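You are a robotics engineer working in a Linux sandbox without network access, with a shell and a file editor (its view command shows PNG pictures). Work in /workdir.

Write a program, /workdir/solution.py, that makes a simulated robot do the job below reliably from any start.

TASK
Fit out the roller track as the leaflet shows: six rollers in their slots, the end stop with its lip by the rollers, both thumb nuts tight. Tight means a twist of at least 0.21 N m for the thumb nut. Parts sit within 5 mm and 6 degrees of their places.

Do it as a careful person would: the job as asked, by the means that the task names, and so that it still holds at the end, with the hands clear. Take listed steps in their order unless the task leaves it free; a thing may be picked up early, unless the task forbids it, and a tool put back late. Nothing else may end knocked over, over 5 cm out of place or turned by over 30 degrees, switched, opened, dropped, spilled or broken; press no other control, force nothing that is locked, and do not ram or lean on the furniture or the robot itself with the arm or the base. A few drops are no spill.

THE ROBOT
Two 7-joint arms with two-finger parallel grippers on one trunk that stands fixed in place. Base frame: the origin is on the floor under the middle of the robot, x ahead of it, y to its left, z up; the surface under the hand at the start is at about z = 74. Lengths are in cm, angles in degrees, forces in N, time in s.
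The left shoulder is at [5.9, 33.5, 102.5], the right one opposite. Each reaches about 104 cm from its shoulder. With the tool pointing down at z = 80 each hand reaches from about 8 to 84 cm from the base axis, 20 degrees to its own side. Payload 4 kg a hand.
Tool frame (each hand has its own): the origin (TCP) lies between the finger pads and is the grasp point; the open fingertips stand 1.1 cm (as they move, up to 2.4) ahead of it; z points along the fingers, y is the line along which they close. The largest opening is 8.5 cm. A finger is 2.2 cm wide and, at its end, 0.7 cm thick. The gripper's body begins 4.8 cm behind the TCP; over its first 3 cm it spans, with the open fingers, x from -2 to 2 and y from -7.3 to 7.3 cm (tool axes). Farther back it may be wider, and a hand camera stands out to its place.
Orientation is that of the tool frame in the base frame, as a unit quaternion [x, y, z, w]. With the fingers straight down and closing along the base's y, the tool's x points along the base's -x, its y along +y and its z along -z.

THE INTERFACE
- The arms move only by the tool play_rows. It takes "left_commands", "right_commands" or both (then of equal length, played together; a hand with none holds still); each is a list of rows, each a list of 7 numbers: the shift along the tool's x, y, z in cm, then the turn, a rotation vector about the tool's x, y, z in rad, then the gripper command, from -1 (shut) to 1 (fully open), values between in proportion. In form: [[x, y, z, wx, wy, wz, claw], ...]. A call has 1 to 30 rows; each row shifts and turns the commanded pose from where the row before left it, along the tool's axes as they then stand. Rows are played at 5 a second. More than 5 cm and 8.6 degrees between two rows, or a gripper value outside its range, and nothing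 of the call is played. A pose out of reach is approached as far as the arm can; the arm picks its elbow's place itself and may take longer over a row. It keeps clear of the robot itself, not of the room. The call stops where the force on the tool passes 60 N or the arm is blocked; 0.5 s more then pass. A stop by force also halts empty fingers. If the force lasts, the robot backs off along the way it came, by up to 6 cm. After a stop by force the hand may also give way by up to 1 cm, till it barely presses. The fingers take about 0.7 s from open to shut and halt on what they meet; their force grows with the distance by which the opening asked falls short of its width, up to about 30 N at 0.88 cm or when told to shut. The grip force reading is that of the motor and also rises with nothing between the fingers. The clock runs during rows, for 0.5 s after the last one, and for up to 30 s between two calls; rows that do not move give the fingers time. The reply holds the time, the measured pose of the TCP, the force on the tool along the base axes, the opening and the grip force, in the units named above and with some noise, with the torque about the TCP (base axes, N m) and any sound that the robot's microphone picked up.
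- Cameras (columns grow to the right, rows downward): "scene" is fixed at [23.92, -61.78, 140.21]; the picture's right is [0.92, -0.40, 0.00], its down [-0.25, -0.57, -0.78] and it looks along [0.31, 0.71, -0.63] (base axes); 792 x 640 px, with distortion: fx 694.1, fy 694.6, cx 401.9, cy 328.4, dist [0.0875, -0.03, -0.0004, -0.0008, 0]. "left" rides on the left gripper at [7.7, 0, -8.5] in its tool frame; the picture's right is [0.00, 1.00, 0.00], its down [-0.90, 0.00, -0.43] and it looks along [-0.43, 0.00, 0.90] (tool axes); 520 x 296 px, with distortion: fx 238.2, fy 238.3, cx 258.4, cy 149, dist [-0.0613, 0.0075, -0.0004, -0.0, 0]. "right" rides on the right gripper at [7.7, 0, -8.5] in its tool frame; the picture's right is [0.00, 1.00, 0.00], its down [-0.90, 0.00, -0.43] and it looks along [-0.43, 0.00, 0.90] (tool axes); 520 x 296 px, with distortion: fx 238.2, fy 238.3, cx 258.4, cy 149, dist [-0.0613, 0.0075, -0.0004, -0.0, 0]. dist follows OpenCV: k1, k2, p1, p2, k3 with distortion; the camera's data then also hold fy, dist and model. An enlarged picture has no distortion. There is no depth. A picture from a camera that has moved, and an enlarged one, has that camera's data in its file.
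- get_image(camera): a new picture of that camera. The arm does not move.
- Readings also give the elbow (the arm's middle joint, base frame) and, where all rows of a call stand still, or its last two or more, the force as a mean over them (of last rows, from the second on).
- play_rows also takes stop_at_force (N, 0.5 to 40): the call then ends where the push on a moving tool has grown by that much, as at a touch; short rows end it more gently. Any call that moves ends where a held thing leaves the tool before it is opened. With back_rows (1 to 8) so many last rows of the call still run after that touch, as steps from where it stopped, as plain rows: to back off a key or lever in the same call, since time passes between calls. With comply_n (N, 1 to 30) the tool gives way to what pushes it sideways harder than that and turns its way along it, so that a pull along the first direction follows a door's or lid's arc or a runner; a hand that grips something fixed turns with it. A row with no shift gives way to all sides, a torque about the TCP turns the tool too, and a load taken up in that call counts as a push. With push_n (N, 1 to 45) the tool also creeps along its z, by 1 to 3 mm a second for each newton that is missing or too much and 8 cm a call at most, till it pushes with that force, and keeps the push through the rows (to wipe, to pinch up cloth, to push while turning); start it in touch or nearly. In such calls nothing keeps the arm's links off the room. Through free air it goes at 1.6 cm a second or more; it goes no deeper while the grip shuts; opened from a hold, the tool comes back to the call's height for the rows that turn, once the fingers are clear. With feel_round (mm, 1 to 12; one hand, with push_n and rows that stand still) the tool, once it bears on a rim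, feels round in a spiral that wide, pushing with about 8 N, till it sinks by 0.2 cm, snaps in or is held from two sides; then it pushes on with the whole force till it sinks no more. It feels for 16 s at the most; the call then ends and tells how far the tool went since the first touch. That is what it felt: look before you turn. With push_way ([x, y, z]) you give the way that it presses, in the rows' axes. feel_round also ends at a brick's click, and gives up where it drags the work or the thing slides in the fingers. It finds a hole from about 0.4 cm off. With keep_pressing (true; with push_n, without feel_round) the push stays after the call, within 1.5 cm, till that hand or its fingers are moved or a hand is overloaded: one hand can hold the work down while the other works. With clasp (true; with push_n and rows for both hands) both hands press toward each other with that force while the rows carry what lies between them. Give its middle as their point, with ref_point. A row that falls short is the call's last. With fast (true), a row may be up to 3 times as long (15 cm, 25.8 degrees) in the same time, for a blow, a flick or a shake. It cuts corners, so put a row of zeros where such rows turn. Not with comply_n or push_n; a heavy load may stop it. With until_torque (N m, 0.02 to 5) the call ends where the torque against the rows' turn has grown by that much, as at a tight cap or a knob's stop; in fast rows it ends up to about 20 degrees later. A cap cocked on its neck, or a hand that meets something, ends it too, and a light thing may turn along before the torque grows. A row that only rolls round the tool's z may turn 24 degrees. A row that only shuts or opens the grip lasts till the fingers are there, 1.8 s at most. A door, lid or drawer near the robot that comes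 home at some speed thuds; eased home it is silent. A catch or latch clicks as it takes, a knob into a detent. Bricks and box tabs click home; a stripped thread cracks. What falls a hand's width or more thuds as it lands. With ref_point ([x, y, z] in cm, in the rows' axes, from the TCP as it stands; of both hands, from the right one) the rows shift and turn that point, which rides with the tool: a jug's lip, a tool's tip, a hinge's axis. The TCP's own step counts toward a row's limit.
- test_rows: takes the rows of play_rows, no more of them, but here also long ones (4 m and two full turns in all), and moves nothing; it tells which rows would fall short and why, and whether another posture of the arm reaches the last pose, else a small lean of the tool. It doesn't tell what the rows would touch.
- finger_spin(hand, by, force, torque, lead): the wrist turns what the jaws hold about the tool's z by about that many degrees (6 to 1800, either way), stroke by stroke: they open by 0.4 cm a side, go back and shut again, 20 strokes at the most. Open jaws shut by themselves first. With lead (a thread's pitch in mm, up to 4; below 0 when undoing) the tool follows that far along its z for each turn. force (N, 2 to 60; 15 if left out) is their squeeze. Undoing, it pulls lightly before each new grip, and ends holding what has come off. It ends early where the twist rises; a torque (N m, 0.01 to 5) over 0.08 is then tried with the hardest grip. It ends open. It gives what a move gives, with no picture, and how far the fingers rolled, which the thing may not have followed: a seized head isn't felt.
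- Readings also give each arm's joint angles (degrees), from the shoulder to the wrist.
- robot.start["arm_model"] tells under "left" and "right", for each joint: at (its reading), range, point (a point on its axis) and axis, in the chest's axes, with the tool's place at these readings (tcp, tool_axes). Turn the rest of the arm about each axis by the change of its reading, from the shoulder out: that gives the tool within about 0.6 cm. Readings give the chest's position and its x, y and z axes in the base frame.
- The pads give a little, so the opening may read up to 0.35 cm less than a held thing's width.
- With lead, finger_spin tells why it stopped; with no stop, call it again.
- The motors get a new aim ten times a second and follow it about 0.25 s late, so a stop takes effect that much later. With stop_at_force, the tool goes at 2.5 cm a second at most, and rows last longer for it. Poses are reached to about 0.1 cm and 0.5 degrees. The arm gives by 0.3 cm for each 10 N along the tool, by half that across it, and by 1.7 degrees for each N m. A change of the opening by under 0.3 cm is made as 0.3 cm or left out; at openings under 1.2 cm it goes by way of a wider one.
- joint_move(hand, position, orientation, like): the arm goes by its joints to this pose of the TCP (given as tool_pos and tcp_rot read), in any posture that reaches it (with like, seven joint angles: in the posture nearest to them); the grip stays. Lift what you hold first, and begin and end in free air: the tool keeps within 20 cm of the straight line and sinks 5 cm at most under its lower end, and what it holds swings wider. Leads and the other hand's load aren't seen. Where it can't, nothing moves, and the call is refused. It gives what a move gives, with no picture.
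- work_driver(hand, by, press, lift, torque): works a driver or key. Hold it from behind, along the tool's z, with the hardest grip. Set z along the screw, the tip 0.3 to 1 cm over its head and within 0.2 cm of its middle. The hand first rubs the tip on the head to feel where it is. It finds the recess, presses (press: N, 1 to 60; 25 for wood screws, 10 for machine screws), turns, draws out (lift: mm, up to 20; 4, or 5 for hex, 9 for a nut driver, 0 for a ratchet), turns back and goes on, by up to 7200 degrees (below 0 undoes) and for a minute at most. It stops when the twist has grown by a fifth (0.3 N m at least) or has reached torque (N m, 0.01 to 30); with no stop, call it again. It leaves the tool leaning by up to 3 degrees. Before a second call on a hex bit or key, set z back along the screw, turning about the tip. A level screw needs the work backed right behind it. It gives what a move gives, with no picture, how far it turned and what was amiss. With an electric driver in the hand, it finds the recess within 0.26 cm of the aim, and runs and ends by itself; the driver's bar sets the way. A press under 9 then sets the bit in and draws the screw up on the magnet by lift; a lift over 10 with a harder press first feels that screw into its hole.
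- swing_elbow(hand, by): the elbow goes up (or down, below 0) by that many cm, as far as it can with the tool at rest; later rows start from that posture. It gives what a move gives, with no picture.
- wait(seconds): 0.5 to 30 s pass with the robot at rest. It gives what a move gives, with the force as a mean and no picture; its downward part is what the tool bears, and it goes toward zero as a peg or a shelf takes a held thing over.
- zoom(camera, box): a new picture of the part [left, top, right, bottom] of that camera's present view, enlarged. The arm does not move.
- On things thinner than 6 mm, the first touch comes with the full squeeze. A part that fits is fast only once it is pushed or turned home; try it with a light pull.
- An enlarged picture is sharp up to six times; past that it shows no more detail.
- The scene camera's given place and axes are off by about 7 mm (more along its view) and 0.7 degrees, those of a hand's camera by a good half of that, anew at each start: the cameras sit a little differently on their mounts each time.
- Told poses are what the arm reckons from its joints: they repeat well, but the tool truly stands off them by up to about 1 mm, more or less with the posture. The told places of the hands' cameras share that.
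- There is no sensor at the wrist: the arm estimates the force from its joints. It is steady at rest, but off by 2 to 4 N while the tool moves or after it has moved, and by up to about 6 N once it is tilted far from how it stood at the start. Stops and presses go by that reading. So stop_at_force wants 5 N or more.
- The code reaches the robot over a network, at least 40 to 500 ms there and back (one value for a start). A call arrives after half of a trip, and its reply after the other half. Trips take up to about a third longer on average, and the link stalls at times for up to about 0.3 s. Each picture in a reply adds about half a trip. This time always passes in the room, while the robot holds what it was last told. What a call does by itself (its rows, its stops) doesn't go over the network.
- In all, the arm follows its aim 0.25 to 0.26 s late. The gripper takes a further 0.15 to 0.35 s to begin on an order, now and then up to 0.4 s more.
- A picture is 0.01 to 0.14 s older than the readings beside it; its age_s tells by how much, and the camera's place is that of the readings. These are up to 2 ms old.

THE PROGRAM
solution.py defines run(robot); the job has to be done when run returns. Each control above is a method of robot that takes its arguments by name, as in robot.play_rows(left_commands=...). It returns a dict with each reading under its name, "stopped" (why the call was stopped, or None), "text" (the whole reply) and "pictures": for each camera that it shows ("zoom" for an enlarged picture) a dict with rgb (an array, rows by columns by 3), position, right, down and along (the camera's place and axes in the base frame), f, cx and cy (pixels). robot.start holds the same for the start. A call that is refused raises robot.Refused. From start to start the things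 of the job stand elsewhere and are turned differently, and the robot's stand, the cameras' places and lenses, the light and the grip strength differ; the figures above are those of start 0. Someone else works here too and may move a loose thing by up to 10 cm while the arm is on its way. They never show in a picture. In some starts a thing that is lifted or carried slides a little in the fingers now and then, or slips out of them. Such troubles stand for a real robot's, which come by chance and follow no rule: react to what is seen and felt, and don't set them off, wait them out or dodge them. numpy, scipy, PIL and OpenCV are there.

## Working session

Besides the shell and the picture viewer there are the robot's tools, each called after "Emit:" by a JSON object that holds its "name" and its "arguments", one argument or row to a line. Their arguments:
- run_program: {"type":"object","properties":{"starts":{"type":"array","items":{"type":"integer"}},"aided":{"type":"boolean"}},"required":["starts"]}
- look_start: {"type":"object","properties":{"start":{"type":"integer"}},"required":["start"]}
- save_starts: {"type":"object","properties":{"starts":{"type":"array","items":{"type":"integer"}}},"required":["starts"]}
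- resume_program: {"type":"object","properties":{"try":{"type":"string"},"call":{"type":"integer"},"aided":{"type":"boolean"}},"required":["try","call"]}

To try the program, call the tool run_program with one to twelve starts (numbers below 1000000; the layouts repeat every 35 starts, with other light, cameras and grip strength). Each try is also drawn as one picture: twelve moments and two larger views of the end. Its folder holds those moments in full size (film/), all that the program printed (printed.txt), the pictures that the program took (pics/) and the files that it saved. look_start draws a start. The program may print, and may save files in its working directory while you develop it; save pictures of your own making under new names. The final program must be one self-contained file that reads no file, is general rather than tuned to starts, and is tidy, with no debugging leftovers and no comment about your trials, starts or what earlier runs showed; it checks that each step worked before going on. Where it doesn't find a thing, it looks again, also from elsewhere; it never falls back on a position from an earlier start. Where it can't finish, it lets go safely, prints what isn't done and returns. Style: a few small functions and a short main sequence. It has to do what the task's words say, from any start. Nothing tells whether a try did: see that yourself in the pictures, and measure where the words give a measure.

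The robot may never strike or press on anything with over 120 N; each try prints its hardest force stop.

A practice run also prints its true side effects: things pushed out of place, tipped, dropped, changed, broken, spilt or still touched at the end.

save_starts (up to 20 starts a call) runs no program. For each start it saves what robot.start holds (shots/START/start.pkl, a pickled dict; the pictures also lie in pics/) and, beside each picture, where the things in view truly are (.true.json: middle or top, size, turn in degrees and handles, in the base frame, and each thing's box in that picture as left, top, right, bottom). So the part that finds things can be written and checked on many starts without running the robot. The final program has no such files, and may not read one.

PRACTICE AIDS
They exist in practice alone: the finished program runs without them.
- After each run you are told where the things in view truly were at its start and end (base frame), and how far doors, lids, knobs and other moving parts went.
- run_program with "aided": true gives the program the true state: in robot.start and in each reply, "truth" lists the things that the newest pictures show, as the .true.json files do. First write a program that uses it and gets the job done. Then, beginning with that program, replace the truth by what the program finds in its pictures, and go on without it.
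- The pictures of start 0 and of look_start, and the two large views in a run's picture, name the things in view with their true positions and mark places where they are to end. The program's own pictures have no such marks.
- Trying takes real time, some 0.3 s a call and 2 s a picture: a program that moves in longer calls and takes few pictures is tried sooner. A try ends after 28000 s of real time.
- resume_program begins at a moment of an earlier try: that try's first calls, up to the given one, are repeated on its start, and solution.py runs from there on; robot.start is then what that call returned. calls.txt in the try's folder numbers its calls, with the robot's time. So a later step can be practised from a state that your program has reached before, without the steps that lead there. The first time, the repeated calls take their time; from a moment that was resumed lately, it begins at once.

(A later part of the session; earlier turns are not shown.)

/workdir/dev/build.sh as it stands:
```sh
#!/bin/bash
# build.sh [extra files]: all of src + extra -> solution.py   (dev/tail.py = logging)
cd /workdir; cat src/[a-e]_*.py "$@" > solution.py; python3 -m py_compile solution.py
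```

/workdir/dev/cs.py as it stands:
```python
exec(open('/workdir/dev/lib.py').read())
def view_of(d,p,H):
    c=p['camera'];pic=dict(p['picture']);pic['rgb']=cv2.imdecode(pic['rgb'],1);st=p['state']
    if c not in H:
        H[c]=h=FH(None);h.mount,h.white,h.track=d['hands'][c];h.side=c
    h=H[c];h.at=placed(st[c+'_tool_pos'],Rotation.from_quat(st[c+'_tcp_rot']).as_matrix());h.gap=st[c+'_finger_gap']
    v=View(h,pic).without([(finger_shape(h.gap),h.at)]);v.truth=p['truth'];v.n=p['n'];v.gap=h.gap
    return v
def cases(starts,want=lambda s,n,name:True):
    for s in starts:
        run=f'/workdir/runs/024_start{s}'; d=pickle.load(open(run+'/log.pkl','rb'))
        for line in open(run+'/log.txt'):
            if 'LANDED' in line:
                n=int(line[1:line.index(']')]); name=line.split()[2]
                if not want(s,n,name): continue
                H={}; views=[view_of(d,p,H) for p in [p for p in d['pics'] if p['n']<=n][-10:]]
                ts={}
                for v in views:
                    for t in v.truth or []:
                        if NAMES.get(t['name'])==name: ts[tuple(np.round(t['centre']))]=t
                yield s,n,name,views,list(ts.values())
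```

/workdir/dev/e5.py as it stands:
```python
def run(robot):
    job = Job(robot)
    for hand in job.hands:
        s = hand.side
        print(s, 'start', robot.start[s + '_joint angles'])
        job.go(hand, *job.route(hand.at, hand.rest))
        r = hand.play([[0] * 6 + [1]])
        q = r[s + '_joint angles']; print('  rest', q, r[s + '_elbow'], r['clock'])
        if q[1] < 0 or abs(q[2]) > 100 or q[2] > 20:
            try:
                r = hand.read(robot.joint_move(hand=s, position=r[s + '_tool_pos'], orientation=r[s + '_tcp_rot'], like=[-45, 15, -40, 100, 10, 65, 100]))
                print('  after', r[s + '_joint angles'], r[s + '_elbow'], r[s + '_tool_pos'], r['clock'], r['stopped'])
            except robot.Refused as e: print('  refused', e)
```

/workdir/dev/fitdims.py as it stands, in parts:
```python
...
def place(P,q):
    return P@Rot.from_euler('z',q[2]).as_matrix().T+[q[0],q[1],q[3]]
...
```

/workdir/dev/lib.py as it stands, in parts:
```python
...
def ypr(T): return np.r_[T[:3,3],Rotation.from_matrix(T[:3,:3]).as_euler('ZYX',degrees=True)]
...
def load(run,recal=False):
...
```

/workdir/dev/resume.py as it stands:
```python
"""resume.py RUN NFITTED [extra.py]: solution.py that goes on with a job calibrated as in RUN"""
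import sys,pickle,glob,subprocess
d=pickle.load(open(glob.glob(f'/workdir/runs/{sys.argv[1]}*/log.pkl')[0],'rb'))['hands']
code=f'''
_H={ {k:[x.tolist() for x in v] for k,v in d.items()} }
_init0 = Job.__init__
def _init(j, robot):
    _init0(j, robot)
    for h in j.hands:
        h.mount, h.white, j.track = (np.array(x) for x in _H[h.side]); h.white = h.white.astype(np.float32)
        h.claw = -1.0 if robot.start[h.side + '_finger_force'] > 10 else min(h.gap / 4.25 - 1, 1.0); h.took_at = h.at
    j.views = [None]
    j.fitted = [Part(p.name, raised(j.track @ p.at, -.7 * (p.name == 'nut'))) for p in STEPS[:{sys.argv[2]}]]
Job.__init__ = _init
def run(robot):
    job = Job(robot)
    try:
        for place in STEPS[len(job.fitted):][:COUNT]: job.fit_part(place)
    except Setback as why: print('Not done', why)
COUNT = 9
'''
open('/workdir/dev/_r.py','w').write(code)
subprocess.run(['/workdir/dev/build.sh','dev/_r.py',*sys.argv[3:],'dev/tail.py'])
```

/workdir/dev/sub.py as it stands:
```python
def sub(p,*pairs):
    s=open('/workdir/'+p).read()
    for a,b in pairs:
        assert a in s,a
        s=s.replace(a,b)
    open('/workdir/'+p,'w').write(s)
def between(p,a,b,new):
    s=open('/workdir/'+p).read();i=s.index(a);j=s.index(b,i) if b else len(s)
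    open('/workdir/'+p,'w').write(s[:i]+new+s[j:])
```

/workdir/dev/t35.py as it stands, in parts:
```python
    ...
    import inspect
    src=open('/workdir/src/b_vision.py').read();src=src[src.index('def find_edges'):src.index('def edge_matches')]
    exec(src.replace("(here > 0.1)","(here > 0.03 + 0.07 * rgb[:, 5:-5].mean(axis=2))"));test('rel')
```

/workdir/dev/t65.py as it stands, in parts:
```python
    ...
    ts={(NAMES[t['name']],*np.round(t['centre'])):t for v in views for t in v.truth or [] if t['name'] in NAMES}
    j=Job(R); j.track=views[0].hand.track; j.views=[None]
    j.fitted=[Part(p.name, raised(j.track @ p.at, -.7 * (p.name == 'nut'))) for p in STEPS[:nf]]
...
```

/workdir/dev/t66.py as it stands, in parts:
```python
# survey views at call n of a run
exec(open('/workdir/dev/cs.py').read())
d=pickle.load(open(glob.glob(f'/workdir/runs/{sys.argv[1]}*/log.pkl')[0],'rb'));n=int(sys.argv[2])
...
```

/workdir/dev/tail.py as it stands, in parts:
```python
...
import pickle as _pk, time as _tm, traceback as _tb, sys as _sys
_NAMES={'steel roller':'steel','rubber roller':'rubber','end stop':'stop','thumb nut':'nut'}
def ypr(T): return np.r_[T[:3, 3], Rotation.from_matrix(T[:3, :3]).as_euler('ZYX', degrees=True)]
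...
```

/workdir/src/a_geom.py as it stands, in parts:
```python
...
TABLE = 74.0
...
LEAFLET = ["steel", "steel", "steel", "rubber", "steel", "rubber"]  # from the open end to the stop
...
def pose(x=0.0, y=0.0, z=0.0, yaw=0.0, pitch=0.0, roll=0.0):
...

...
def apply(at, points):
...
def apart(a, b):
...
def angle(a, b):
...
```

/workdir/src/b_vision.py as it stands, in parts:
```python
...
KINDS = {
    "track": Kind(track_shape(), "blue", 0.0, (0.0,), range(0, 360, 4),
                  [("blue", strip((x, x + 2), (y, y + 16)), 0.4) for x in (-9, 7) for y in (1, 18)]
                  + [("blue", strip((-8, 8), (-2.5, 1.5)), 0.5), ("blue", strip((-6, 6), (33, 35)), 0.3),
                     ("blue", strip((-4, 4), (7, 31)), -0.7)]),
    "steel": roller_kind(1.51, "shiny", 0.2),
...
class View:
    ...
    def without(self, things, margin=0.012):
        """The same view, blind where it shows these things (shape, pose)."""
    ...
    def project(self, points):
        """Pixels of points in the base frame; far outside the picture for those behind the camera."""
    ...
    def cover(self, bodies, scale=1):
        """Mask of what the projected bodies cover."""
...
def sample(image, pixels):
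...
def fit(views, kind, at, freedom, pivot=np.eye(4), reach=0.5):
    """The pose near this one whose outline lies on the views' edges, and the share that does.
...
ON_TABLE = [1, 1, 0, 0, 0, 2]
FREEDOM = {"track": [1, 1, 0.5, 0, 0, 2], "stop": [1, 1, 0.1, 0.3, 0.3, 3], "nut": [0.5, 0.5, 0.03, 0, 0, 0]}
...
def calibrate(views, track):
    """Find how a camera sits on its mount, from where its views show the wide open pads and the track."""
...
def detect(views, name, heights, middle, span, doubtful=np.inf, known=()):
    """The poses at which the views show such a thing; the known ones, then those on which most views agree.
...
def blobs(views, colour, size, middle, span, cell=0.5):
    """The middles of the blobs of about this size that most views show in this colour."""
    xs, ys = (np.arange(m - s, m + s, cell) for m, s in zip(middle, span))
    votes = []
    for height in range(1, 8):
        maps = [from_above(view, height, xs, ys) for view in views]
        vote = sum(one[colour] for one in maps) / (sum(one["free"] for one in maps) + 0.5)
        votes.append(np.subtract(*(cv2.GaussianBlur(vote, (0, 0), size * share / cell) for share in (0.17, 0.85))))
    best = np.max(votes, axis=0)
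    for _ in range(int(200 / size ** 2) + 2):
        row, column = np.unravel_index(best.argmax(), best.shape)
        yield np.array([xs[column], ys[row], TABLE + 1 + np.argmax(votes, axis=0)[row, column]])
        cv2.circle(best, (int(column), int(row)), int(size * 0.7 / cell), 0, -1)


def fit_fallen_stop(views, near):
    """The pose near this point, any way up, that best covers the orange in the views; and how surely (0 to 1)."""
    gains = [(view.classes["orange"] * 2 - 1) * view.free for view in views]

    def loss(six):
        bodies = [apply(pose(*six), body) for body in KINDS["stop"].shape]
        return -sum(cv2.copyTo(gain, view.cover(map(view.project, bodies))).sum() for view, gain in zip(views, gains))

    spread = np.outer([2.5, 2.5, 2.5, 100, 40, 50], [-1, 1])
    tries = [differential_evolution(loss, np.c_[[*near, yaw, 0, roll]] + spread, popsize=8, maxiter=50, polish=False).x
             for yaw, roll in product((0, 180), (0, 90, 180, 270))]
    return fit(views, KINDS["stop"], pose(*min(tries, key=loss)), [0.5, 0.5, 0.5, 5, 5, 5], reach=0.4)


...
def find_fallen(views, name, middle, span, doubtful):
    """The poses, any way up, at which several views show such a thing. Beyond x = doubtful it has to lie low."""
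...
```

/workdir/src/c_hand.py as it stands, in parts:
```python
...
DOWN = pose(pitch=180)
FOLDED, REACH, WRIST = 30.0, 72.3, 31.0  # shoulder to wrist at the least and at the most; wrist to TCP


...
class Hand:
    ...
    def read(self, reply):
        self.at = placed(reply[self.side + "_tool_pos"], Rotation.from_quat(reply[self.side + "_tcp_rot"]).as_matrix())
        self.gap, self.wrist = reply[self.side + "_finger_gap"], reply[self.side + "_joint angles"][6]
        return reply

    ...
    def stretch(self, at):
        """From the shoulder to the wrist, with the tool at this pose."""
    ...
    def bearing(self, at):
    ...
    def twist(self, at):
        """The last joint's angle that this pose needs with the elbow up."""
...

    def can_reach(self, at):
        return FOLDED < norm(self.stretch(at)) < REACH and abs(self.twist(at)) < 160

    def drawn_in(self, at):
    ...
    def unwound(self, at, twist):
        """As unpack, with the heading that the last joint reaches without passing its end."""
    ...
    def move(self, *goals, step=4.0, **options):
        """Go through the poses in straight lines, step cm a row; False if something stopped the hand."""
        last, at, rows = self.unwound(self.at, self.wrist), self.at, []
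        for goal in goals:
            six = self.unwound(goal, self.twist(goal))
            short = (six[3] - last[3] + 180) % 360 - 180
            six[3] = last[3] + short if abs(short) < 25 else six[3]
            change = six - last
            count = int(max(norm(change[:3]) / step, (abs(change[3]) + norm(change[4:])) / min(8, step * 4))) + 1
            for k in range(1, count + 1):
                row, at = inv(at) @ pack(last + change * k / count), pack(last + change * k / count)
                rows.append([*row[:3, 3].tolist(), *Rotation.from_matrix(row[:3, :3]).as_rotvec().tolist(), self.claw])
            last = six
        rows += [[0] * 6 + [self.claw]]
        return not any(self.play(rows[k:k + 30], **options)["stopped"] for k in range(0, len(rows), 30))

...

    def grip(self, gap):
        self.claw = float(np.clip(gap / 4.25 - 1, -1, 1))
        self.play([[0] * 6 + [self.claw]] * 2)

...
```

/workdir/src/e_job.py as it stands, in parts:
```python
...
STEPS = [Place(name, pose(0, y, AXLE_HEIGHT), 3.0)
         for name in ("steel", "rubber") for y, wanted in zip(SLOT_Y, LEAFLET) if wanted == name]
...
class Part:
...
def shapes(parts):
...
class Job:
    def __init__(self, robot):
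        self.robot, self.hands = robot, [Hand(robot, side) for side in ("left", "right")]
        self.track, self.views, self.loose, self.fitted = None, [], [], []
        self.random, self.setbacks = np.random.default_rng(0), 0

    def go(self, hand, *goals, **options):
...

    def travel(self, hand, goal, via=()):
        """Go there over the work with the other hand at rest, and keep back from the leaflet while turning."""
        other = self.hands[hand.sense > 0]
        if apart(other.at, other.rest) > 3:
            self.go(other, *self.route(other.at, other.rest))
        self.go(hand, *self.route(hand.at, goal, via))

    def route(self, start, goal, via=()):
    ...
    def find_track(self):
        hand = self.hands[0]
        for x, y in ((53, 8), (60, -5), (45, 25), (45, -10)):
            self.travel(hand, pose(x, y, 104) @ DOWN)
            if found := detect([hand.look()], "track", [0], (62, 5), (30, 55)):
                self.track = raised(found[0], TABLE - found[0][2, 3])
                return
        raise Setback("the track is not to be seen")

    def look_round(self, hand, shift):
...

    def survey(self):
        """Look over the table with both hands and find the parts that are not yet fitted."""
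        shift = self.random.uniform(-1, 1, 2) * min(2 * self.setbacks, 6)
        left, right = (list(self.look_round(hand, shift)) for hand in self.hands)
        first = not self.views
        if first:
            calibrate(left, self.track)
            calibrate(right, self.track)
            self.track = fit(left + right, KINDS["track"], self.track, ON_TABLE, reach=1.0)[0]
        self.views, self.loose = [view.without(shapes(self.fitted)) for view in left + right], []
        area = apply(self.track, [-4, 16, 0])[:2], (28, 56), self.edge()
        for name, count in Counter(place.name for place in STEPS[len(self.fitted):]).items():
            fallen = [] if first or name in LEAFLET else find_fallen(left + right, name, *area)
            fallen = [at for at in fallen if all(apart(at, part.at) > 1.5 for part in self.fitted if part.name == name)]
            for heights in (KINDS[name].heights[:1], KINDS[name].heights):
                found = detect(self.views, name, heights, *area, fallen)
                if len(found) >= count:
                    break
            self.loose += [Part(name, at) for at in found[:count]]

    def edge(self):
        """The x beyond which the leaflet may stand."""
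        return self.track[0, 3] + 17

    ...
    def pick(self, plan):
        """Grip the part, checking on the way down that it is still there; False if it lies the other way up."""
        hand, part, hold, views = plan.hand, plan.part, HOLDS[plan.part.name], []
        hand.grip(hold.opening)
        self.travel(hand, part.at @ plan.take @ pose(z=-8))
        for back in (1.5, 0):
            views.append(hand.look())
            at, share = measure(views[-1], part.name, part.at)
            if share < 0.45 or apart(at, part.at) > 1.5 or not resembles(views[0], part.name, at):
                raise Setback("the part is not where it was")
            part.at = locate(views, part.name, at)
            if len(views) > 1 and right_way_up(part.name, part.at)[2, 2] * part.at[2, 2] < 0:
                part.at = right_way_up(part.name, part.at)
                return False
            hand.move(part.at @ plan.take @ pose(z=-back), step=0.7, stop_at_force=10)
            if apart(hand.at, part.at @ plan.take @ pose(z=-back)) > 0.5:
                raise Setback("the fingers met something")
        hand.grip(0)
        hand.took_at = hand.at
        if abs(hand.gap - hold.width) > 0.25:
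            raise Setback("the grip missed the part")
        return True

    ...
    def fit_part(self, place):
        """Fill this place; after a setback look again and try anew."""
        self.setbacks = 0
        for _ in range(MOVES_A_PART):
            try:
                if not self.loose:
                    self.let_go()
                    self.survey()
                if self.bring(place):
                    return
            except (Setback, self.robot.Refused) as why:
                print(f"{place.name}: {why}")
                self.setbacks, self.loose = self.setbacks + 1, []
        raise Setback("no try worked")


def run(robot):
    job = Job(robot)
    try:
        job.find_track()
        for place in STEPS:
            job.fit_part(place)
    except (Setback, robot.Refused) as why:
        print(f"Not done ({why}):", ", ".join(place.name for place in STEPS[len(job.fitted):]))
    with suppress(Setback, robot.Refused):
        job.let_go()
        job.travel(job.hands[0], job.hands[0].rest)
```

View /workdir/dev/a.png

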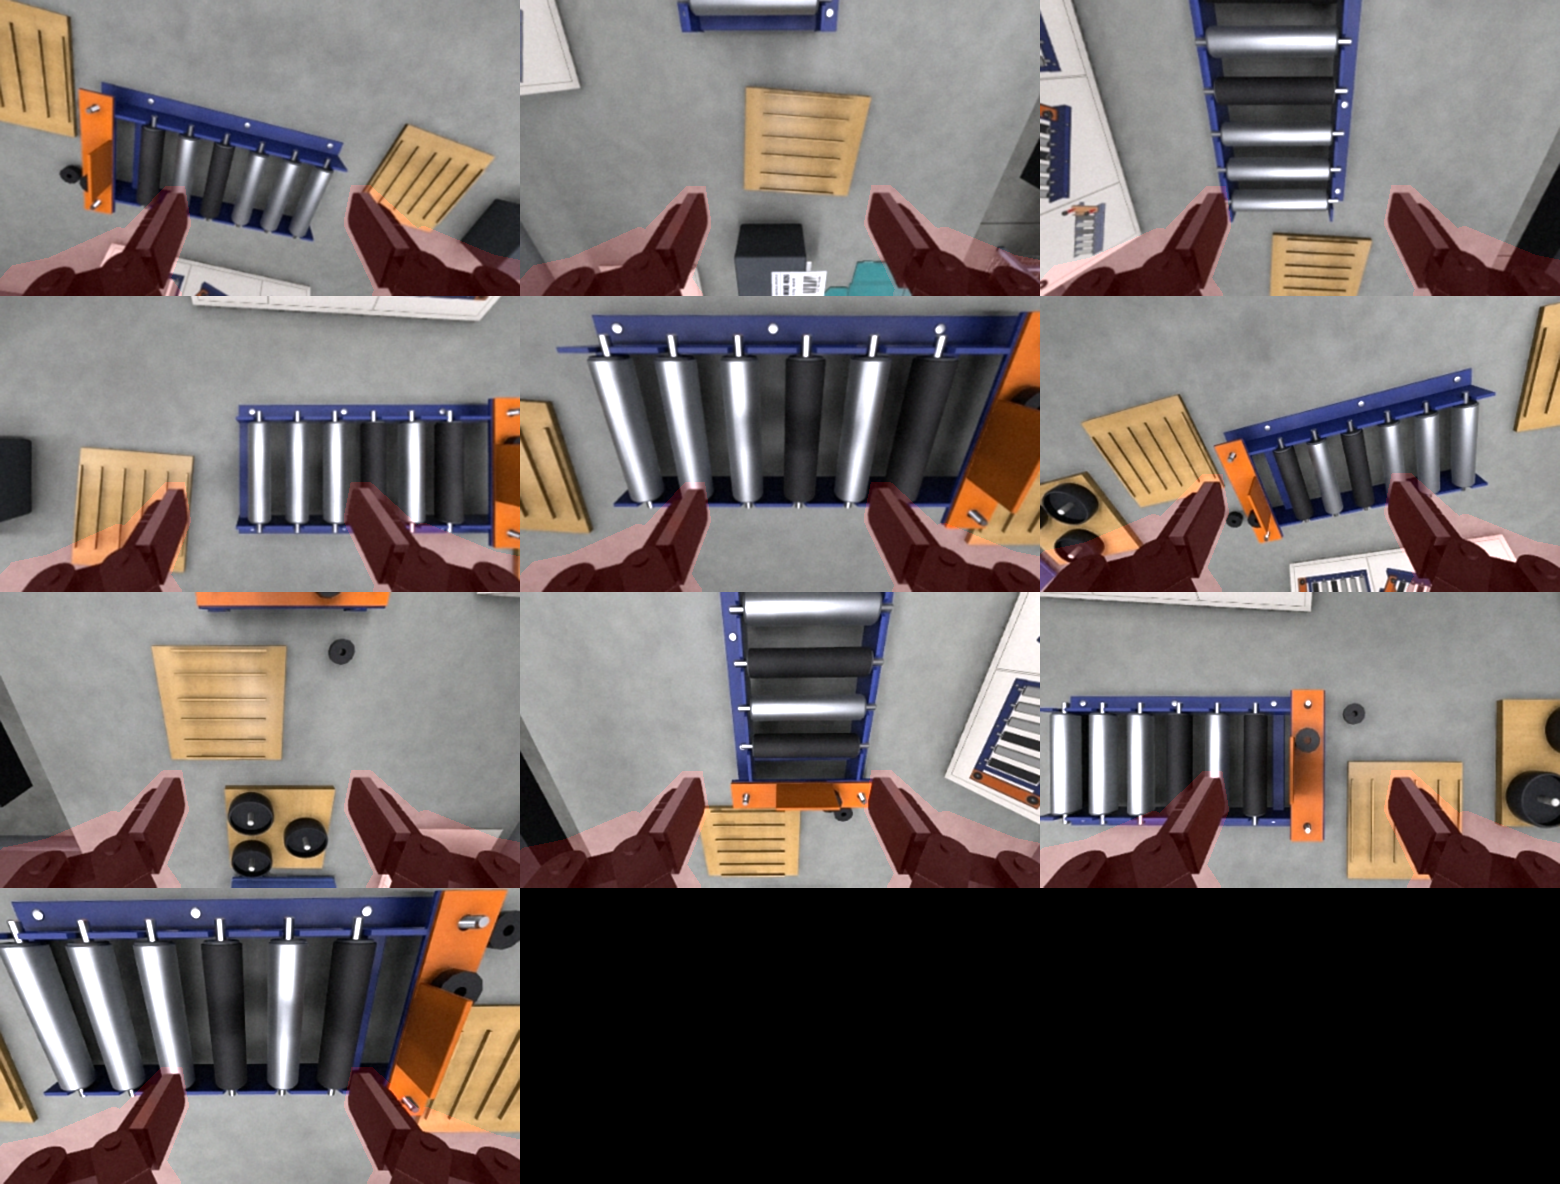

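```bash
cd /workdir && cat > dev/t67.py <<'E'
# multi-view share of the regular stop detection: upright vs fallen
exec(open('/workdir/dev/cs.py').read())
def show(tag,views,ts,nf):
    track=views[0].hand.track
    fitted=[Part(p.name, track @ p.at) for p in STEPS[:nf]]
    vs=[v.without(shapes(fitted)) for v in views]
    found=detect(vs,'stop',KINDS['stop'].heights,apply(track,[-4,16,0])[:2],(28,56),track[0,3]+17)
    print(tag,'true',*[f"{apply(inv(track),t['centre']).round(1)} t{t['tilt']}" for t in ts],end=' | ')
    for at in found[:2]:
        a,s=fit(views,KINDS['stop'],at,FREEDOM['stop'],reach=.3)
        print(ypr(inv(track)@a).round(1),f'{s:.2f}',end=' ')
    print(flush=True)
for s,n,name,views,ts in cases(range(70,80),lambda s,n,name:name=='stop'): show(f'{s} {n}',views,ts,6)
for s in range(200,208):
    d=pickle.load(open(f'/workdir/runs/032_start{s}/log.pkl','rb'))
    for line in open(f'/workdir/runs/032_start{s}/log.txt'):
        if 'loose' in line and 'stop' in line:
            n=int(line[1:line.index(']')]);H={}; views=[view_of(d,p,H) for p in [p for p in d['pics'] if p['n']<=n][-10:]]
            ts={tuple(np.round(t['centre'])):t for v in views for t in v.truth or [] if t['name']=='end stop'}
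            show(f'{s} {n}',views,ts.values(),0 if 'steel' in line else 6)
E
python3 dev/t67.py
```

```text
70 202 true [15.2 18.   0.3] t128 | [14.  17.7  0.3 96.8 -0.   0.2] 0.60 [10.  16.9  5.  96.6 -0.  -0.3] 0.07 
71 184 true [13.3 16.9  2.5] t0 | [13.3 16.8  0.1 86.8  0.  -0.2] 0.74 
71 219 true [11.5 10.9  5.5] t19 | [11.  10.3  5.1 67.4  0.2  0.1] 0.19 
72 175 true [15.8 40.3  2.5] t0 | [ 15.9  40.4  -0.1 105.8   0.4   0.3] 0.77 
72 211 true [13.1 34.1  2.5] t0 | [13.1 34.1  0.  93.8  0.6  0.3] 0.62 
72 246 true [14.3 17.8  2.5] t0 | [14.3 17.8  0.  79.3 -0.1  0.4] 0.78 
72 281 true [14.7 13.7  2.5] t0 | [ 14.8  13.7  -0.1 100.3   0.    0.3] 0.75 
72 315 true [14.2 13.   2.5] t0 | [ 14.3  13.   -0.1 101.7   0.    0.4] 0.72 
72 349 true [11.2 11.4  5. ] t16 | [11.6 10.4  0.2 81.8 -0.1  0. ] 0.22 
74 174 true [17.6 29.6  2. ] t90 | 
77 176 true [12.8 19.3  2.5] t0 | [12.8 19.4 -0.  86.8  0.  -0.1] 0.77 
77 210 true [11.9 18.9  2.7] t3 | [11.8 18.9  0.1 85.9  0.1  0.4] 0.71 
77 244 true [11.5 10.5  5.9] t23 | [10.1 10.4  5.1 43.5  0.2  0. ] 0.18 
79 200 true [-0.6  4.   7.3] t84 | 
200 26 true [14.  27.1  2.5] t0 | [14.  27.1  0.  79.6  0.1  0. ] 0.76 
200 177 true [-0.7  3.5  7.2] t86 | 
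200 221 true [-20.1  12.1   2.5] t0 | [-20.1  12.1  -0.1 -90.9  -0.1   0.4] 0.83 [-13.6  10.3   5.  -91.1  -0.   -0. ] 0.15 
201 26 true [15.2 27.7  2.5] t0 | [15.2 27.7 -0.1 97.1  0.1  0.2] 0.82 
201 56 true [15.2 27.7  2.5] t0 | [15.2 27.7 -0.1 97.1  0.   0.2] 0.71 
201 227 true [13.9 14.7  5.4] t19 | [13.2 13.3  0.1 35.   0.   0. ] 0.20 
202 26 true [12.1 36.5  2.5] t0 | [12.1 36.7 -0.  88.3  0.3 -0.1] 0.72 
202 57 true [12.1 36.5  2.5] t0 | [12.1 36.6 -0.  88.2  0.3 -0.1] 0.73 
202 166 true [12.1 36.5  2.5] t0 | [12.1 36.6 -0.1 88.3  0.   0.1] 0.72 
Still running in the background as job /tmp/bash_jobs.1000/4b522f4ff25f (pid 10469).
```

```bash
cd /workdir && sleep 120; cat /tmp/bash_jobs.1000/4b522f4ff25f/stdout | tail -14; cat > dev/t68.py <<'E'
# loss of regular detection vs DE
exec(open('/workdir/dev/cs.py').read())
def show(tag,views,ts,nf):
    track=views[0].hand.track
    fitted=[Part(p.name, track @ p.at) for p in STEPS[:nf]]
    vs=[v.without(shapes(fitted)) for v in views]
    area=apply(track,[-4,16,0])[:2],(28,56)
    found=detect(vs,'stop',KINDS['stop'].heights[:1],*area,track[0,3]+17)
    print(tag,'true',*[f"{apply(inv(track),t['centre']).round(1)} t{t['tilt']}" for t in ts],end=' | ')
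    near=next(blobs(views,'orange',19,*area))
    seeing=[view for view in views if sample(view.free, view.project(near)[None, None]).any()]
    gains = [(view.classes["orange"] * 2 - 1) * view.free for view in seeing]
    def loss(six):
        bodies = [apply(pose(*six), body) for body in KINDS["stop"].shape]
        return 1000*max(TABLE-.3-np.vstack(bodies)[:,2].min(),0)-sum(cv2.copyTo(gain, view.cover(map(view.project, bodies))).sum() for view, gain in zip(seeing, gains))
    spread = np.outer([2.5, 2.5, 2.5, 100, 40, 50], [-1, 1])
    tries = [differential_evolution(loss, np.c_[[*near, yaw, 0, roll]] + spread, popsize=8, maxiter=50, polish=False).x for yaw, roll in product((0, 180), (0, 90, 180, 270))]
    b=min(tries,key=loss); a,s=fit(seeing, KINDS["stop"], pose(*b), [0.5, 0.5, 0.5, 5, 5, 5], reach=0.4)
    print('DE',ypr(inv(track)@a).round(0),f'{s:.2f} L {-loss(b):.0f}',end=' ')
    for at in found[:1]:
        a,s=fit(seeing,KINDS['stop'],at,FREEDOM['stop'],reach=.3)
        print('REG',ypr(inv(track)@a).round(0)[:4],f'{s:.2f} ratio {loss(ypr(a))/loss(b):.2f}',end=' ')
    print(flush=True)
if sys.argv[1]=='a':
  for s,n,name,views,ts in cases(range(70,80),lambda s,n,name:name=='stop'): show(f'{s} {n}',views,ts,6)
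else:
  for s in (205,201,200,203,204,206,207):
    d=pickle.load(open(f'/workdir/runs/032_start{s}/log.pkl','rb'))
    for line in open(f'/workdir/runs/032_start{s}/log.txt'):
        if 'loose' in line and 'stop' in line and (s==205 or 'steel' not in line):
            n=int(line[1:line.index(']')]);H={}; views=[view_of(d,p,H) for p in [p for p in d['pics'] if p['n']<=n][-10:]]
            ts={tuple(np.round(t['centre'])):t for v in views for t in v.truth or [] if t['name']=='end stop'}
            show(f'{s} {n}',views,ts.values(),0 if 'steel' in line else 6)
E
```

```text
200 26 true [14.  27.1  2.5] t0 | [14.  27.1  0.  79.6  0.1  0. ] 0.76 
200 177 true [-0.7  3.5  7.2] t86 | 
200 221 true [-20.1  12.1   2.5] t0 | [-20.1  12.1  -0.1 -90.9  -0.1   0.4] 0.83 [-13.6  10.3   5.  -91.1  -0.   -0. ] 0.15 
201 26 true [15.2 27.7  2.5] t0 | [15.2 27.7 -0.1 97.1  0.1  0.2] 0.82 
201 56 true [15.2 27.7  2.5] t0 | [15.2 27.7 -0.1 97.1  0.   0.2] 0.71 
201 227 true [13.9 14.7  5.4] t19 | [13.2 13.3  0.1 35.   0.   0. ] 0.20 
202 26 true [12.1 36.5  2.5] t0 | [12.1 36.7 -0.  88.3  0.3 -0.1] 0.72 
202 57 true [12.1 36.5  2.5] t0 | [12.1 36.6 -0.  88.2  0.3 -0.1] 0.73 
202 166 true [12.1 36.5  2.5] t0 | [12.1 36.6 -0.1 88.3  0.   0.1] 0.72 
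202 275 true [12.1 36.5  2.5] t0 | [12.1 36.6 -0.  88.3  0.1 -0.2] 0.72 
202 384 true [12.1 36.5  2.5] t0 | [12.1 36.6 -0.1 88.4 -0.1  0.2] 0.74 
203 26 true [13.5 28.9  2.5] t0 | [13.6 28.9 -0.  92.7 -0.   0.2] 0.70 
203 197 true [3.3 7.6 8. ] t7 | [ 6.2  3.8  0.  24.7 -0.   0.3] 0.08 [ 3.3  7.3  5.5 23.1  1.2 -0.5] 0.63 
204 26 true [15.  27.4  2.5] t0 | [ 15.1  27.3  -0.  -86.6   0.    0.1] 0.80 
```

```bash
cd /workdir && kill -- -$(cat /tmp/bash_jobs.1000/4b522f4ff25f/pid); (OMP_NUM_THREADS=1 timeout 570 python3 dev/t68.py a > dev/o1.txt 2>&1 &) ; OMP_NUM_THREADS=1 timeout 570 python3 dev/t68.py b > dev/o2.txt 2>&1; cat dev/o1.txt dev/o2.txt
```

```text
70 202 true [15.2 18.   0.3] t128 | DE [ 13.  18.   2.  97.   0. 128.] 0.85 L 21635 REG [14. 18.  0. 97.] 0.53 ratio 0.80 
71 184 true [13.3 16.9  2.5] t0 | DE [13. 17.  0. 87.  0.  5.] 0.86 L 20903 REG [13. 17.  0. 87.] 0.83 ratio 0.97 
71 219 true [11.5 10.9  5.5] t19 | DE [11. 10.  3. 65. 20. -1.] 0.73 L 38362 REG [12.  9.  0. 71.] 0.16 ratio 0.58 
72 175 true [15.8 40.3  2.5] t0 | DE [ 16.  40.  -0. 106.   0.   2.] 0.82 L 9433 REG [ 16.  40.  -0. 106.] 0.82 ratio 0.97 
72 211 true [13.1 34.1  2.5] t0 | DE [13. 34.  0. 94.  0.  7.] 0.74 L 9325 REG [13. 34. -0. 94.] 0.64 ratio 0.98 
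72 246 true [14.3 17.8  2.5] t0 | DE [14. 18. -0. 79.  0.  3.] 0.81 L 14975 REG [14. 18. -0. 79.] 0.79 ratio 0.96 
72 281 true [14.7 13.7  2.5] t0 | DE [ 15.  14.  -0. 101.  -1.   3.] 0.85 L 15007 REG [ 15.  14.  -0. 100.] 0.84 ratio 0.96 
72 315 true [14.2 13.   2.5] t0 | DE [ 14.  13.  -0. 102.  -0.   4.] 0.84 L 13920 REG [ 14.  13.  -0. 102.] 0.83 ratio 0.97 
72 349 true [11.2 11.4  5. ] t16 | DE [11. 11.  3. 78. 16. -0.] 0.70 L 39725 REG [12. 10.  0. 82.] 0.22 ratio 0.73 
74 174 true [17.6 29.6  2. ] t90 | DE [ 15.  29.   2. -88.   0. -90.] 0.65 L 4991 
77 176 true [12.8 19.3  2.5] t0 | DE [13. 19.  0. 87.  0.  6.] 0.83 L 26586 REG [13. 19. -0. 87.] 0.79 ratio 0.98 
205 26 true [13.7 31.6  2.5] t0 | DE [14. 32. -0. 94.  0.  2.] 0.71 L 6712 REG [14. 32.  0. 94.] 0.71 ratio 0.98 
205 194 true [13.  25.5  2.5] t0 | DE [13. 25.  0. 95.  0.  8.] 0.70 L 8832 REG [13. 25.  0. 95.] 0.67 ratio 0.95 
205 218 true [13.  25.5  2.5] t0 | DE [13. 25.  0. 95. -0.  9.] 0.70 L 10416 REG [13. 25. -0. 95.] 0.68 ratio 0.95 
205 249 true [13.  25.5  2.5] t0 | DE [13. 25. -0. 95.  0.  2.] 0.70 L 10259 REG [13. 25. -0. 95.] 0.68 ratio 0.97 
205 273 true [13.  25.5  2.5] t0 | DE [13. 25. -0. 94.  0.  3.] 0.68 L 8859 REG [13. 25. -0. 95.] 0.65 ratio 0.97 
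201 227 true [13.9 14.7  5.4] t19 | DE [13. 14.  3. 30. 19.  0.] 0.76 L 20268 REG [13. 13.  0. 35.] 0.20 ratio 0.56 
200 177 true [-0.7  3.5  7.2] t86 | DE [ -1.   1.   7.   0.   0. -87.] 0.68 L 36340 
200 221 true [-20.1  12.1   2.5] t0 | DE [-20.  12.  -0. -91.  -0.   1.] 0.82 L 14257 REG [-20.  12.  -0. -91.] 0.83 ratio 0.98 
203 197 true [3.3 7.6 8. ] t7 | DE [ 3.  7.  6. 23.  3. -6.] 0.79 L 45608 REG [ 6.  4.  0. 25.] 0.08 ratio 0.09 
204 180 true [ 4.1 10.5  8. ] t1 | DE [  4.  10.   6. -33.   0.   0.] 0.75 L 49384 
206 222 true [19.  23.   2.5] t0 | DE [19. 23.  0. 81.  1.  6.] 0.88 L 10547 REG [19. 23. -0. 81.] 0.85 ratio 0.96 
```

```bash
cd /workdir && python3 - <<'E'
exec(open('dev/sub.py').read())
sub('src/b_vision.py',
("for _ in range(int(200 / size ** 2) + 2):","for _ in range(int(30 / size) + 1):"),
('''        return -sum(cv2.copyTo(gain, view.cover(map(view.project, bodies))).sum() for view, gain in zip(views, gains))
''','''        covered = sum(cv2.copyTo(gain, view.cover(map(view.project, bodies))).sum() for view, gain in zip(views, gains))
        return 1000 * max(TABLE - 0.3 - np.vstack(bodies)[:, 2].min(), 0) - covered
'''),
('''    return fit(views, KINDS["stop"], pose(*min(tries, key=loss)), [0.5, 0.5, 0.5, 5, 5, 5], reach=0.4)
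''','''    x, y, z, yaw, pitch, roll = min(tries, key=loss)
    fallen = z > TABLE + 1 or abs(roll) > 15
    return fit(views, KINDS["stop"], pose(x, y, z, yaw, pitch, roll * fallen), [0.5, 0.5, 0.5, 5 * fallen, 5, 5], reach=0.4)
'''))
sub('src/c_hand.py',
('''FOLDED, REACH, WRIST = 30.0, 72.3, 31.0  # shoulder to wrist at the least and at the most; wrist to TCP
''','''UPPER_ARM, FOREARM, WRIST = 42.0, 31.4, 31.0
FOLDED, REACH = 30.0, 72.3  # from the shoulder to the wrist, at the least and at the most
ELBOW_UP = [-45, 15, -40, 100, 10, 65, 100]
'''),
('''        self.gap, self.wrist = reply[self.side + "_finger_gap"], reply[self.side + "_joint angles"][6]
''','''        self.gap, self.joints = reply[self.side + "_finger_gap"], reply[self.side + "_joint angles"]
'''),
("self.unwound(self.at, self.wrist)","self.unwound(self.at, self.joints[6])"),
('''    def can_reach(self, at):
        return FOLDED < norm(self.stretch(at)) < REACH and abs(self.twist(at)) < 160
''','''    def bend(self, at):
        """The angle between the forearm and the tool with the elbow up."""
        arm = self.stretch(at)
        dip = np.arccos((arm @ arm + FOREARM ** 2 - UPPER_ARM ** 2) / (2 * norm(arm) * FOREARM)) - np.arcsin(arm[2] / norm(arm))
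        return angle(pose(yaw=self.bearing(at), pitch=np.degrees(dip))[:3, 0], at[:3, 2])

    def can_reach(self, at):
        return FOLDED < norm(self.stretch(at)) < REACH and abs(self.twist(at)) < 160 and self.bend(at) < 110
'''),
('''    def grip(self, gap):
''','''    def unfold(self):
        """If the shoulder is bent the other way round, in which its first joint runs out, change the arm's posture."""
        if self.joints[1] < 0:
            self.read(self.robot.joint_move(hand=self.side, position=self.at[:3, 3].tolist(), like=ELBOW_UP,
                                            orientation=Rotation.from_matrix(self.at[:3, :3]).as_quat().tolist()))

    def grip(self, gap):
'''))
sub('src/e_job.py',
('''    def travel(self, hand, goal, via=()):
        """Go there over the work with the other hand at rest, and keep back from the leaflet while turning."""
        other = self.hands[hand.sense > 0]
        if apart(other.at, other.rest) > 3:
            self.go(other, *self.route(other.at, other.rest))
''','''    def park(self, hand):
        if apart(hand.at, hand.rest) > 3:
            self.go(hand, *self.route(hand.at, hand.rest))
            hand.unfold()

    def travel(self, hand, goal, via=()):
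        """Go there over the work with the other hand at rest, and keep back from the leaflet while turning."""
        self.park(self.hands[hand.sense > 0])
'''),
('''        hand = self.hands[0]
        for x, y in''','''        hand = self.hands[0]
        self.park(hand)
        for x, y in'''),
('''        self.views, self.loose = [view.without(shapes(self.fitted)) for view in left + right], []
''','''        mistakable = shapes(part for part in self.fitted if part.name != "stop")
        self.views, self.loose = [view.without(mistakable) for view in left + right], []
'''),
('''            for heights in (KINDS[name].heights[:1], KINDS[name].heights):
''','''            for heights in (KINDS[name].heights[:1], KINDS[name].heights)[0 if first or name in LEAFLET else 1:]:
'''),
("        job.travel(job.hands[0], job.hands[0].rest)\n","        for hand in job.hands:\n            job.park(hand)\n"))
E
python3 - <<'E'
import pickle,numpy as np
s=pickle.load(open('/workdir/shots/0/start.pkl','rb'))
P=np.array(s['arm_model']['right']['point']);print(P.round(1), s['arm_model']['right']['tcp'])
print(np.linalg.norm(P[3]-P[1]),np.linalg.norm(P[5]-P[3]))
E
cat > dev/t69.py <<'E'
exec(open('/workdir/dev/lib.py').read())
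class R: start=pickle.load(open('/workdir/shots/0/start.pkl','rb'))
H={s:Hand(R,s) for s in('left','right')}
rows=[]
for run in ('032_start203','032_start206'):
    d=pickle.load(open(f'/workdir/runs/{run}/log.pkl','rb'))
    for p in d['pics']:
        h=H[p['camera']];h.read(p['state'])
        if norm(h.stretch(h.at))<73: rows.append((h.joints[5],h.bend(h.at),h.joints[1]))
r=np.array(rows);e=r[:,1]-r[:,0];print(e.mean(),e.std(),e.min(),e.max(),'q2 min',r[:,2].min());print(r[r[:,0]>95])
E
python3 dev/t69.py
```

```text
[[  6.  -33.  -12.8]
 [  6.  -33.5   0. ]
 [ 12.7 -34.6  19.9]
 [ 19.1 -34.6  40. ]
 [ 35.2 -21.5  37.5]
 [ 43.5 -15.1  36.2]
 [ 43.5 -15.1  19.4]] [43.45, -15.05, 5.2]
42.081949812241355 31.449214616584623
-3.81607311788652 5.470886981795236 -24.558743367112115 18.4361271187271 q2 min 31.0
[[ 95.1   92.67  60.3 ]
 [ 95.1   81.73  54.3 ]
 [ 97.2   92.61  62.1 ]
 [ 96.4   80.88  55.3 ]
 [ 96.2   89.66  61.4 ]
 [ 97.8   79.62  56.5 ]
 [ 96.2   87.86  61.5 ]
 [ 97.9   93.07  59.9 ]
 [ 96.7   90.25  69.8 ]
 [114.3  116.07  72.7 ]
 [ 99.8   77.51  58.4 ]
 [ 96.1   83.28  61.6 ]
 [114.2  115.77  72.6 ]
 [100.2   75.64  58.8 ]
 [ 95.4   80.72  61.  ]
 [115.4  117.37  73.4 ]
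 [104.3   79.96  62.2 ]
 [ 98.7   82.91  60.6 ]
 [ 99.6   89.08  64.5 ]
 [114.9  116.84  73.2 ]
 [103.9   85.57  62.  ]
 [100.7   86.43  62.2 ]
 [103.2   97.61  67.5 ]
 [ 95.9   92.22  72.5 ]
 [ 96.    97.57  59.3 ]
 [ 95.9   94.02  60.8 ]
 [ 95.9   91.94  60.9 ]
 [ 96.9   92.93  61.7 ]
 [ 95.5   80.38  54.5 ]
 [ 96.    89.5   61.3 ]
 [ 97.7   94.61  62.6 ]
 [ 96.9   78.83  55.7 ]]
```

```bash
cd /workdir && python3 - <<'E'
exec(open('dev/sub.py').read())
between('src/e_job.py','    def survey(self):','    def edge(self):','''    def survey(self):
        """Look over the table with both hands and find the parts that are not yet fitted."""
        shift = self.random.uniform(-1, 1, 2) * min(2 * self.setbacks, 6)
        left, right = (list(self.look_round(hand, shift)) for hand in self.hands)
        if not self.views:
            calibrate(left, self.track)
            calibrate(right, self.track)
            self.track = fit(left + right, KINDS["track"], self.track, ON_TABLE, reach=1.0)[0]
        self.views = left + right
        wanted = Counter(place.name for place in STEPS[len(self.fitted):])
        self.loose = [Part(name, at) for name, count in wanted.items() for at in self.find(name, count)[:count]]

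    def find(self, name, count):
        """The poses of loose parts of this name, surest first. Once lifted, they may lie anywhere and any way up."""
        views = [view.without(shapes(part for part in self.fitted if part.name != "stop")) for view in self.views]
        heights, area = KINDS[name].heights, (apply(self.track, [-4, 16, 0])[:2], (28, 56), self.edge())
        if name not in self.lifted and len(found := detect(views, name, heights[:1], *area)) >= count:
            return found
        fallen = [] if name in LEAFLET else find_fallen(self.views, name, *area)
        fallen = [at for at in fallen if all(apart(at, part.at) > 1.5 for part in self.fitted if part.name == name)]
        return detect(views, name, heights, *area, fallen)

''')
sub('src/e_job.py',
("self.track, self.views, self.loose, self.fitted = None, [], [], []","self.track, self.views, self.loose, self.fitted, self.lifted = None, [], [], [], set()"),
("        hand.took_at = hand.at\n","        hand.took_at = hand.at\n        self.lifted.add(part.name)\n"))
sub('dev/t65.py',("j.views=[None]","j.views=[None]; j.lifted={'nut','stop','steel','rubber'}"))
sub('dev/t61.py',("j.views=[None]","j.views=[None]; j.lifted={'nut','stop'}"))
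sub('dev/resume.py',("j.views = [None]","j.views = [None]; j.lifted = set(KINDS)"))
E
export OMP_NUM_THREADS=1; (python3 dev/t65.py 032_start205 194:6 218:6 249:6 > dev/o1.txt 2>&1 &); python3 dev/t65.py 032_start206 276:7 303:7 331:7 385:8 73:0; cat dev/o1.txt
```

```text
276 true nut [3.2 0.1 6.2] t0 nut [ 6.9 -6.7  0.8] t0
     nut [ 6.9 -6.7  0.8  0.   0.   0. ]
     PLAN nut [ 7. -7.  1.] right final cost 14.5 take [  72.  -20.   77. -120.   -0.    0.] give [  73.  -14.   83. -165.   -0.    0.] 16s
303 true nut [3.2 0.1 6.2] t0 nut [ 6.9 -6.7  0.8] t0
     nut [ 6.9 -6.7  0.9  0.   0.   0. ]
     nut [ -4.7 -30.8   0.8   0.    0.    0. ]
     PLAN nut [ -5. -31.   1.] right final cost 14.3 take [ 60. -45.  77. 165.   0.   0.] give [  73.  -14.   83. -165.   -0.    0.] 14s
331 true nut [3.2 0.1 6.2] t0 nut [ 6.9 -6.7  0.8] t0
     nut [ 6.9 -6.7  0.9  0.   0.   0. ]
     nut [3.2 0.1 6.2 0.  0.  0. ]
     PLAN nut [3. 0. 6.] right aside cost 13.2 take [ 68. -14.  82. 120.   0.   0.] give [  50.  -14.   77. -150.   -0.    0.] 14s
385 true nut [ 2.6 -0.6  6.2] t0 nut [7.6 0.  6.2] t0
     nut [ 2.6 -0.6  6.3  0.   0.   0. ]
     PLAN nut [ 3. -1.  6.] right aside cost 13.5 take [ 68. -14.  82. -90.  -0.   0.] give [  50.  -14.   77. -150.   -0.    0.] 15s
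73 true steel [ -8.4 -14.1   2.3] t90 steel [-5.3 56.5  2.3] t90 steel [ -8.4 -20.3   2.3] t90 rubber [-5.8 50.3  2.3] t90 steel [-6.3 44.1  2.3] t90 rubber [-8.4 -7.9  2.3] t90 stop [15.5 23.3  2.5] t0 nut [-14.6  -0.    0.8] t0 nut [ 6.9 -6.7  0.8] t0
     steel [ -6.3  44.7   1.5 175.1   0.1   0. ]
     steel [ -8.5 -20.4   2.3  -0.8  -0.   -0. ]
     steel [ -8.4 -14.3   2.3 179.5   0.   -0. ]
     steel [ -5.3  56.5   2.3 175.7   0.    0. ]
     rubber [-8.5 -7.8  2.3  0.2 -0.  -0. ]
     rubber [-5.8 50.3  2.3 -3.9  0.1 -0. ]
     stop [15.6 23.3 -0.1 81.3  0.1  0. ]
     nut [ 6.9 -6.7  0.9  0.   0.   0. ]
     nut [-14.6   0.    0.9   0.    0.    0. ]
     PLAN steel [-6. 45.  2.] left final cost 12.2 take [ 59.  31.  77. 175.  -0.  -0.] give [ 65.  18.  80. 180.   0.   0.] 352s
194 true stop [13.  25.5  2.5] t0 nut [-14.5   5.9   0.8] t0 nut [14.4  5.6  0.8] t0
     stop [13.  25.5  0.  94.7  0.2  0. ]
     nut [-14.5   5.9   0.8  -0.    0.    0. ]
     nut [14.4  5.7  0.9 -0.   0.   0. ]
     PLAN stop [13. 25.  0.] left final cost 17.7 take [ 71.  16.  78. -85.   4.   0.] give [  60.   -7.   83. -180.    0.   -4.] 62s
218 true stop [13.  25.5  2.5] t0 nut [-14.5   5.9   0.8] t0 nut [14.4  5.6  0.8] t0
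     stop [13.  25.5 -0.  94.6 -0.1 -0. ]
     nut [-14.5   5.9   0.9  -0.    0.    0. ]
     nut [14.3  5.7  0.9 -0.   0.   0. ]
     PLAN stop [13. 25. -0.] left final cost 17.2 take [ 71.  17.  78. -85.   0.   0.] give [  60.   -7.   83. -180.   -0.    0.] 79s
249 true stop [13.  25.5  2.5] t0 nut [-14.5   5.9   0.8] t0 nut [14.4  5.6  0.8] t0
     stop [13.  25.5 -0.1 94.6  0.1 -0. ]
     nut [14.3  5.7  0.9 -0.   0.   0. ]
     nut [-14.5   5.9   0.8  -0.    0.    0. ]
     PLAN stop [13. 25. -0.] left final cost 17.2 take [ 71.  17.  78. -85.  -0.  -0.] give [  60.   -7.   83. -180.   -0.    0.] 77s
```

```bash
cd /workdir && python3 - <<'E'
exec(open('dev/sub.py').read())
between('src/e_job.py','    def find(self, name, count):','    def edge(self):','''    def find(self, name, count):
        """The poses of loose parts of this name, surest first. A stop or nut once lifted may lie any way up."""
        views = [view.without(shapes(part for part in self.fitted if part.name != "stop")) for view in self.views]
        heights, area = KINDS[name].heights, (apply(self.track, [-4, 16, 0])[:2], (28, 56), self.edge())
        found = detect(views, name, heights[:1], *area)
        if name in LEAFLET:
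            return found if len(found) >= count else detect(views, name, heights, *area)
        if name not in self.lifted and len(found) >= count:
            return found
        fallen = [at for at in find_fallen(self.views, name, *area)
                  if all(apart(at, part.at) > 1.5 for part in self.fitted if part.name == name)]
        return detect(views, name, heights, *area, fallen)

''')
sub('src/e_job.py',('''                print(f"{place.name}: {why}")''','''                print(f"Looking again for the {place.name} step: {why}")'''))
E
dev/build.sh dev/tail.py
```

```text
(no output)
```

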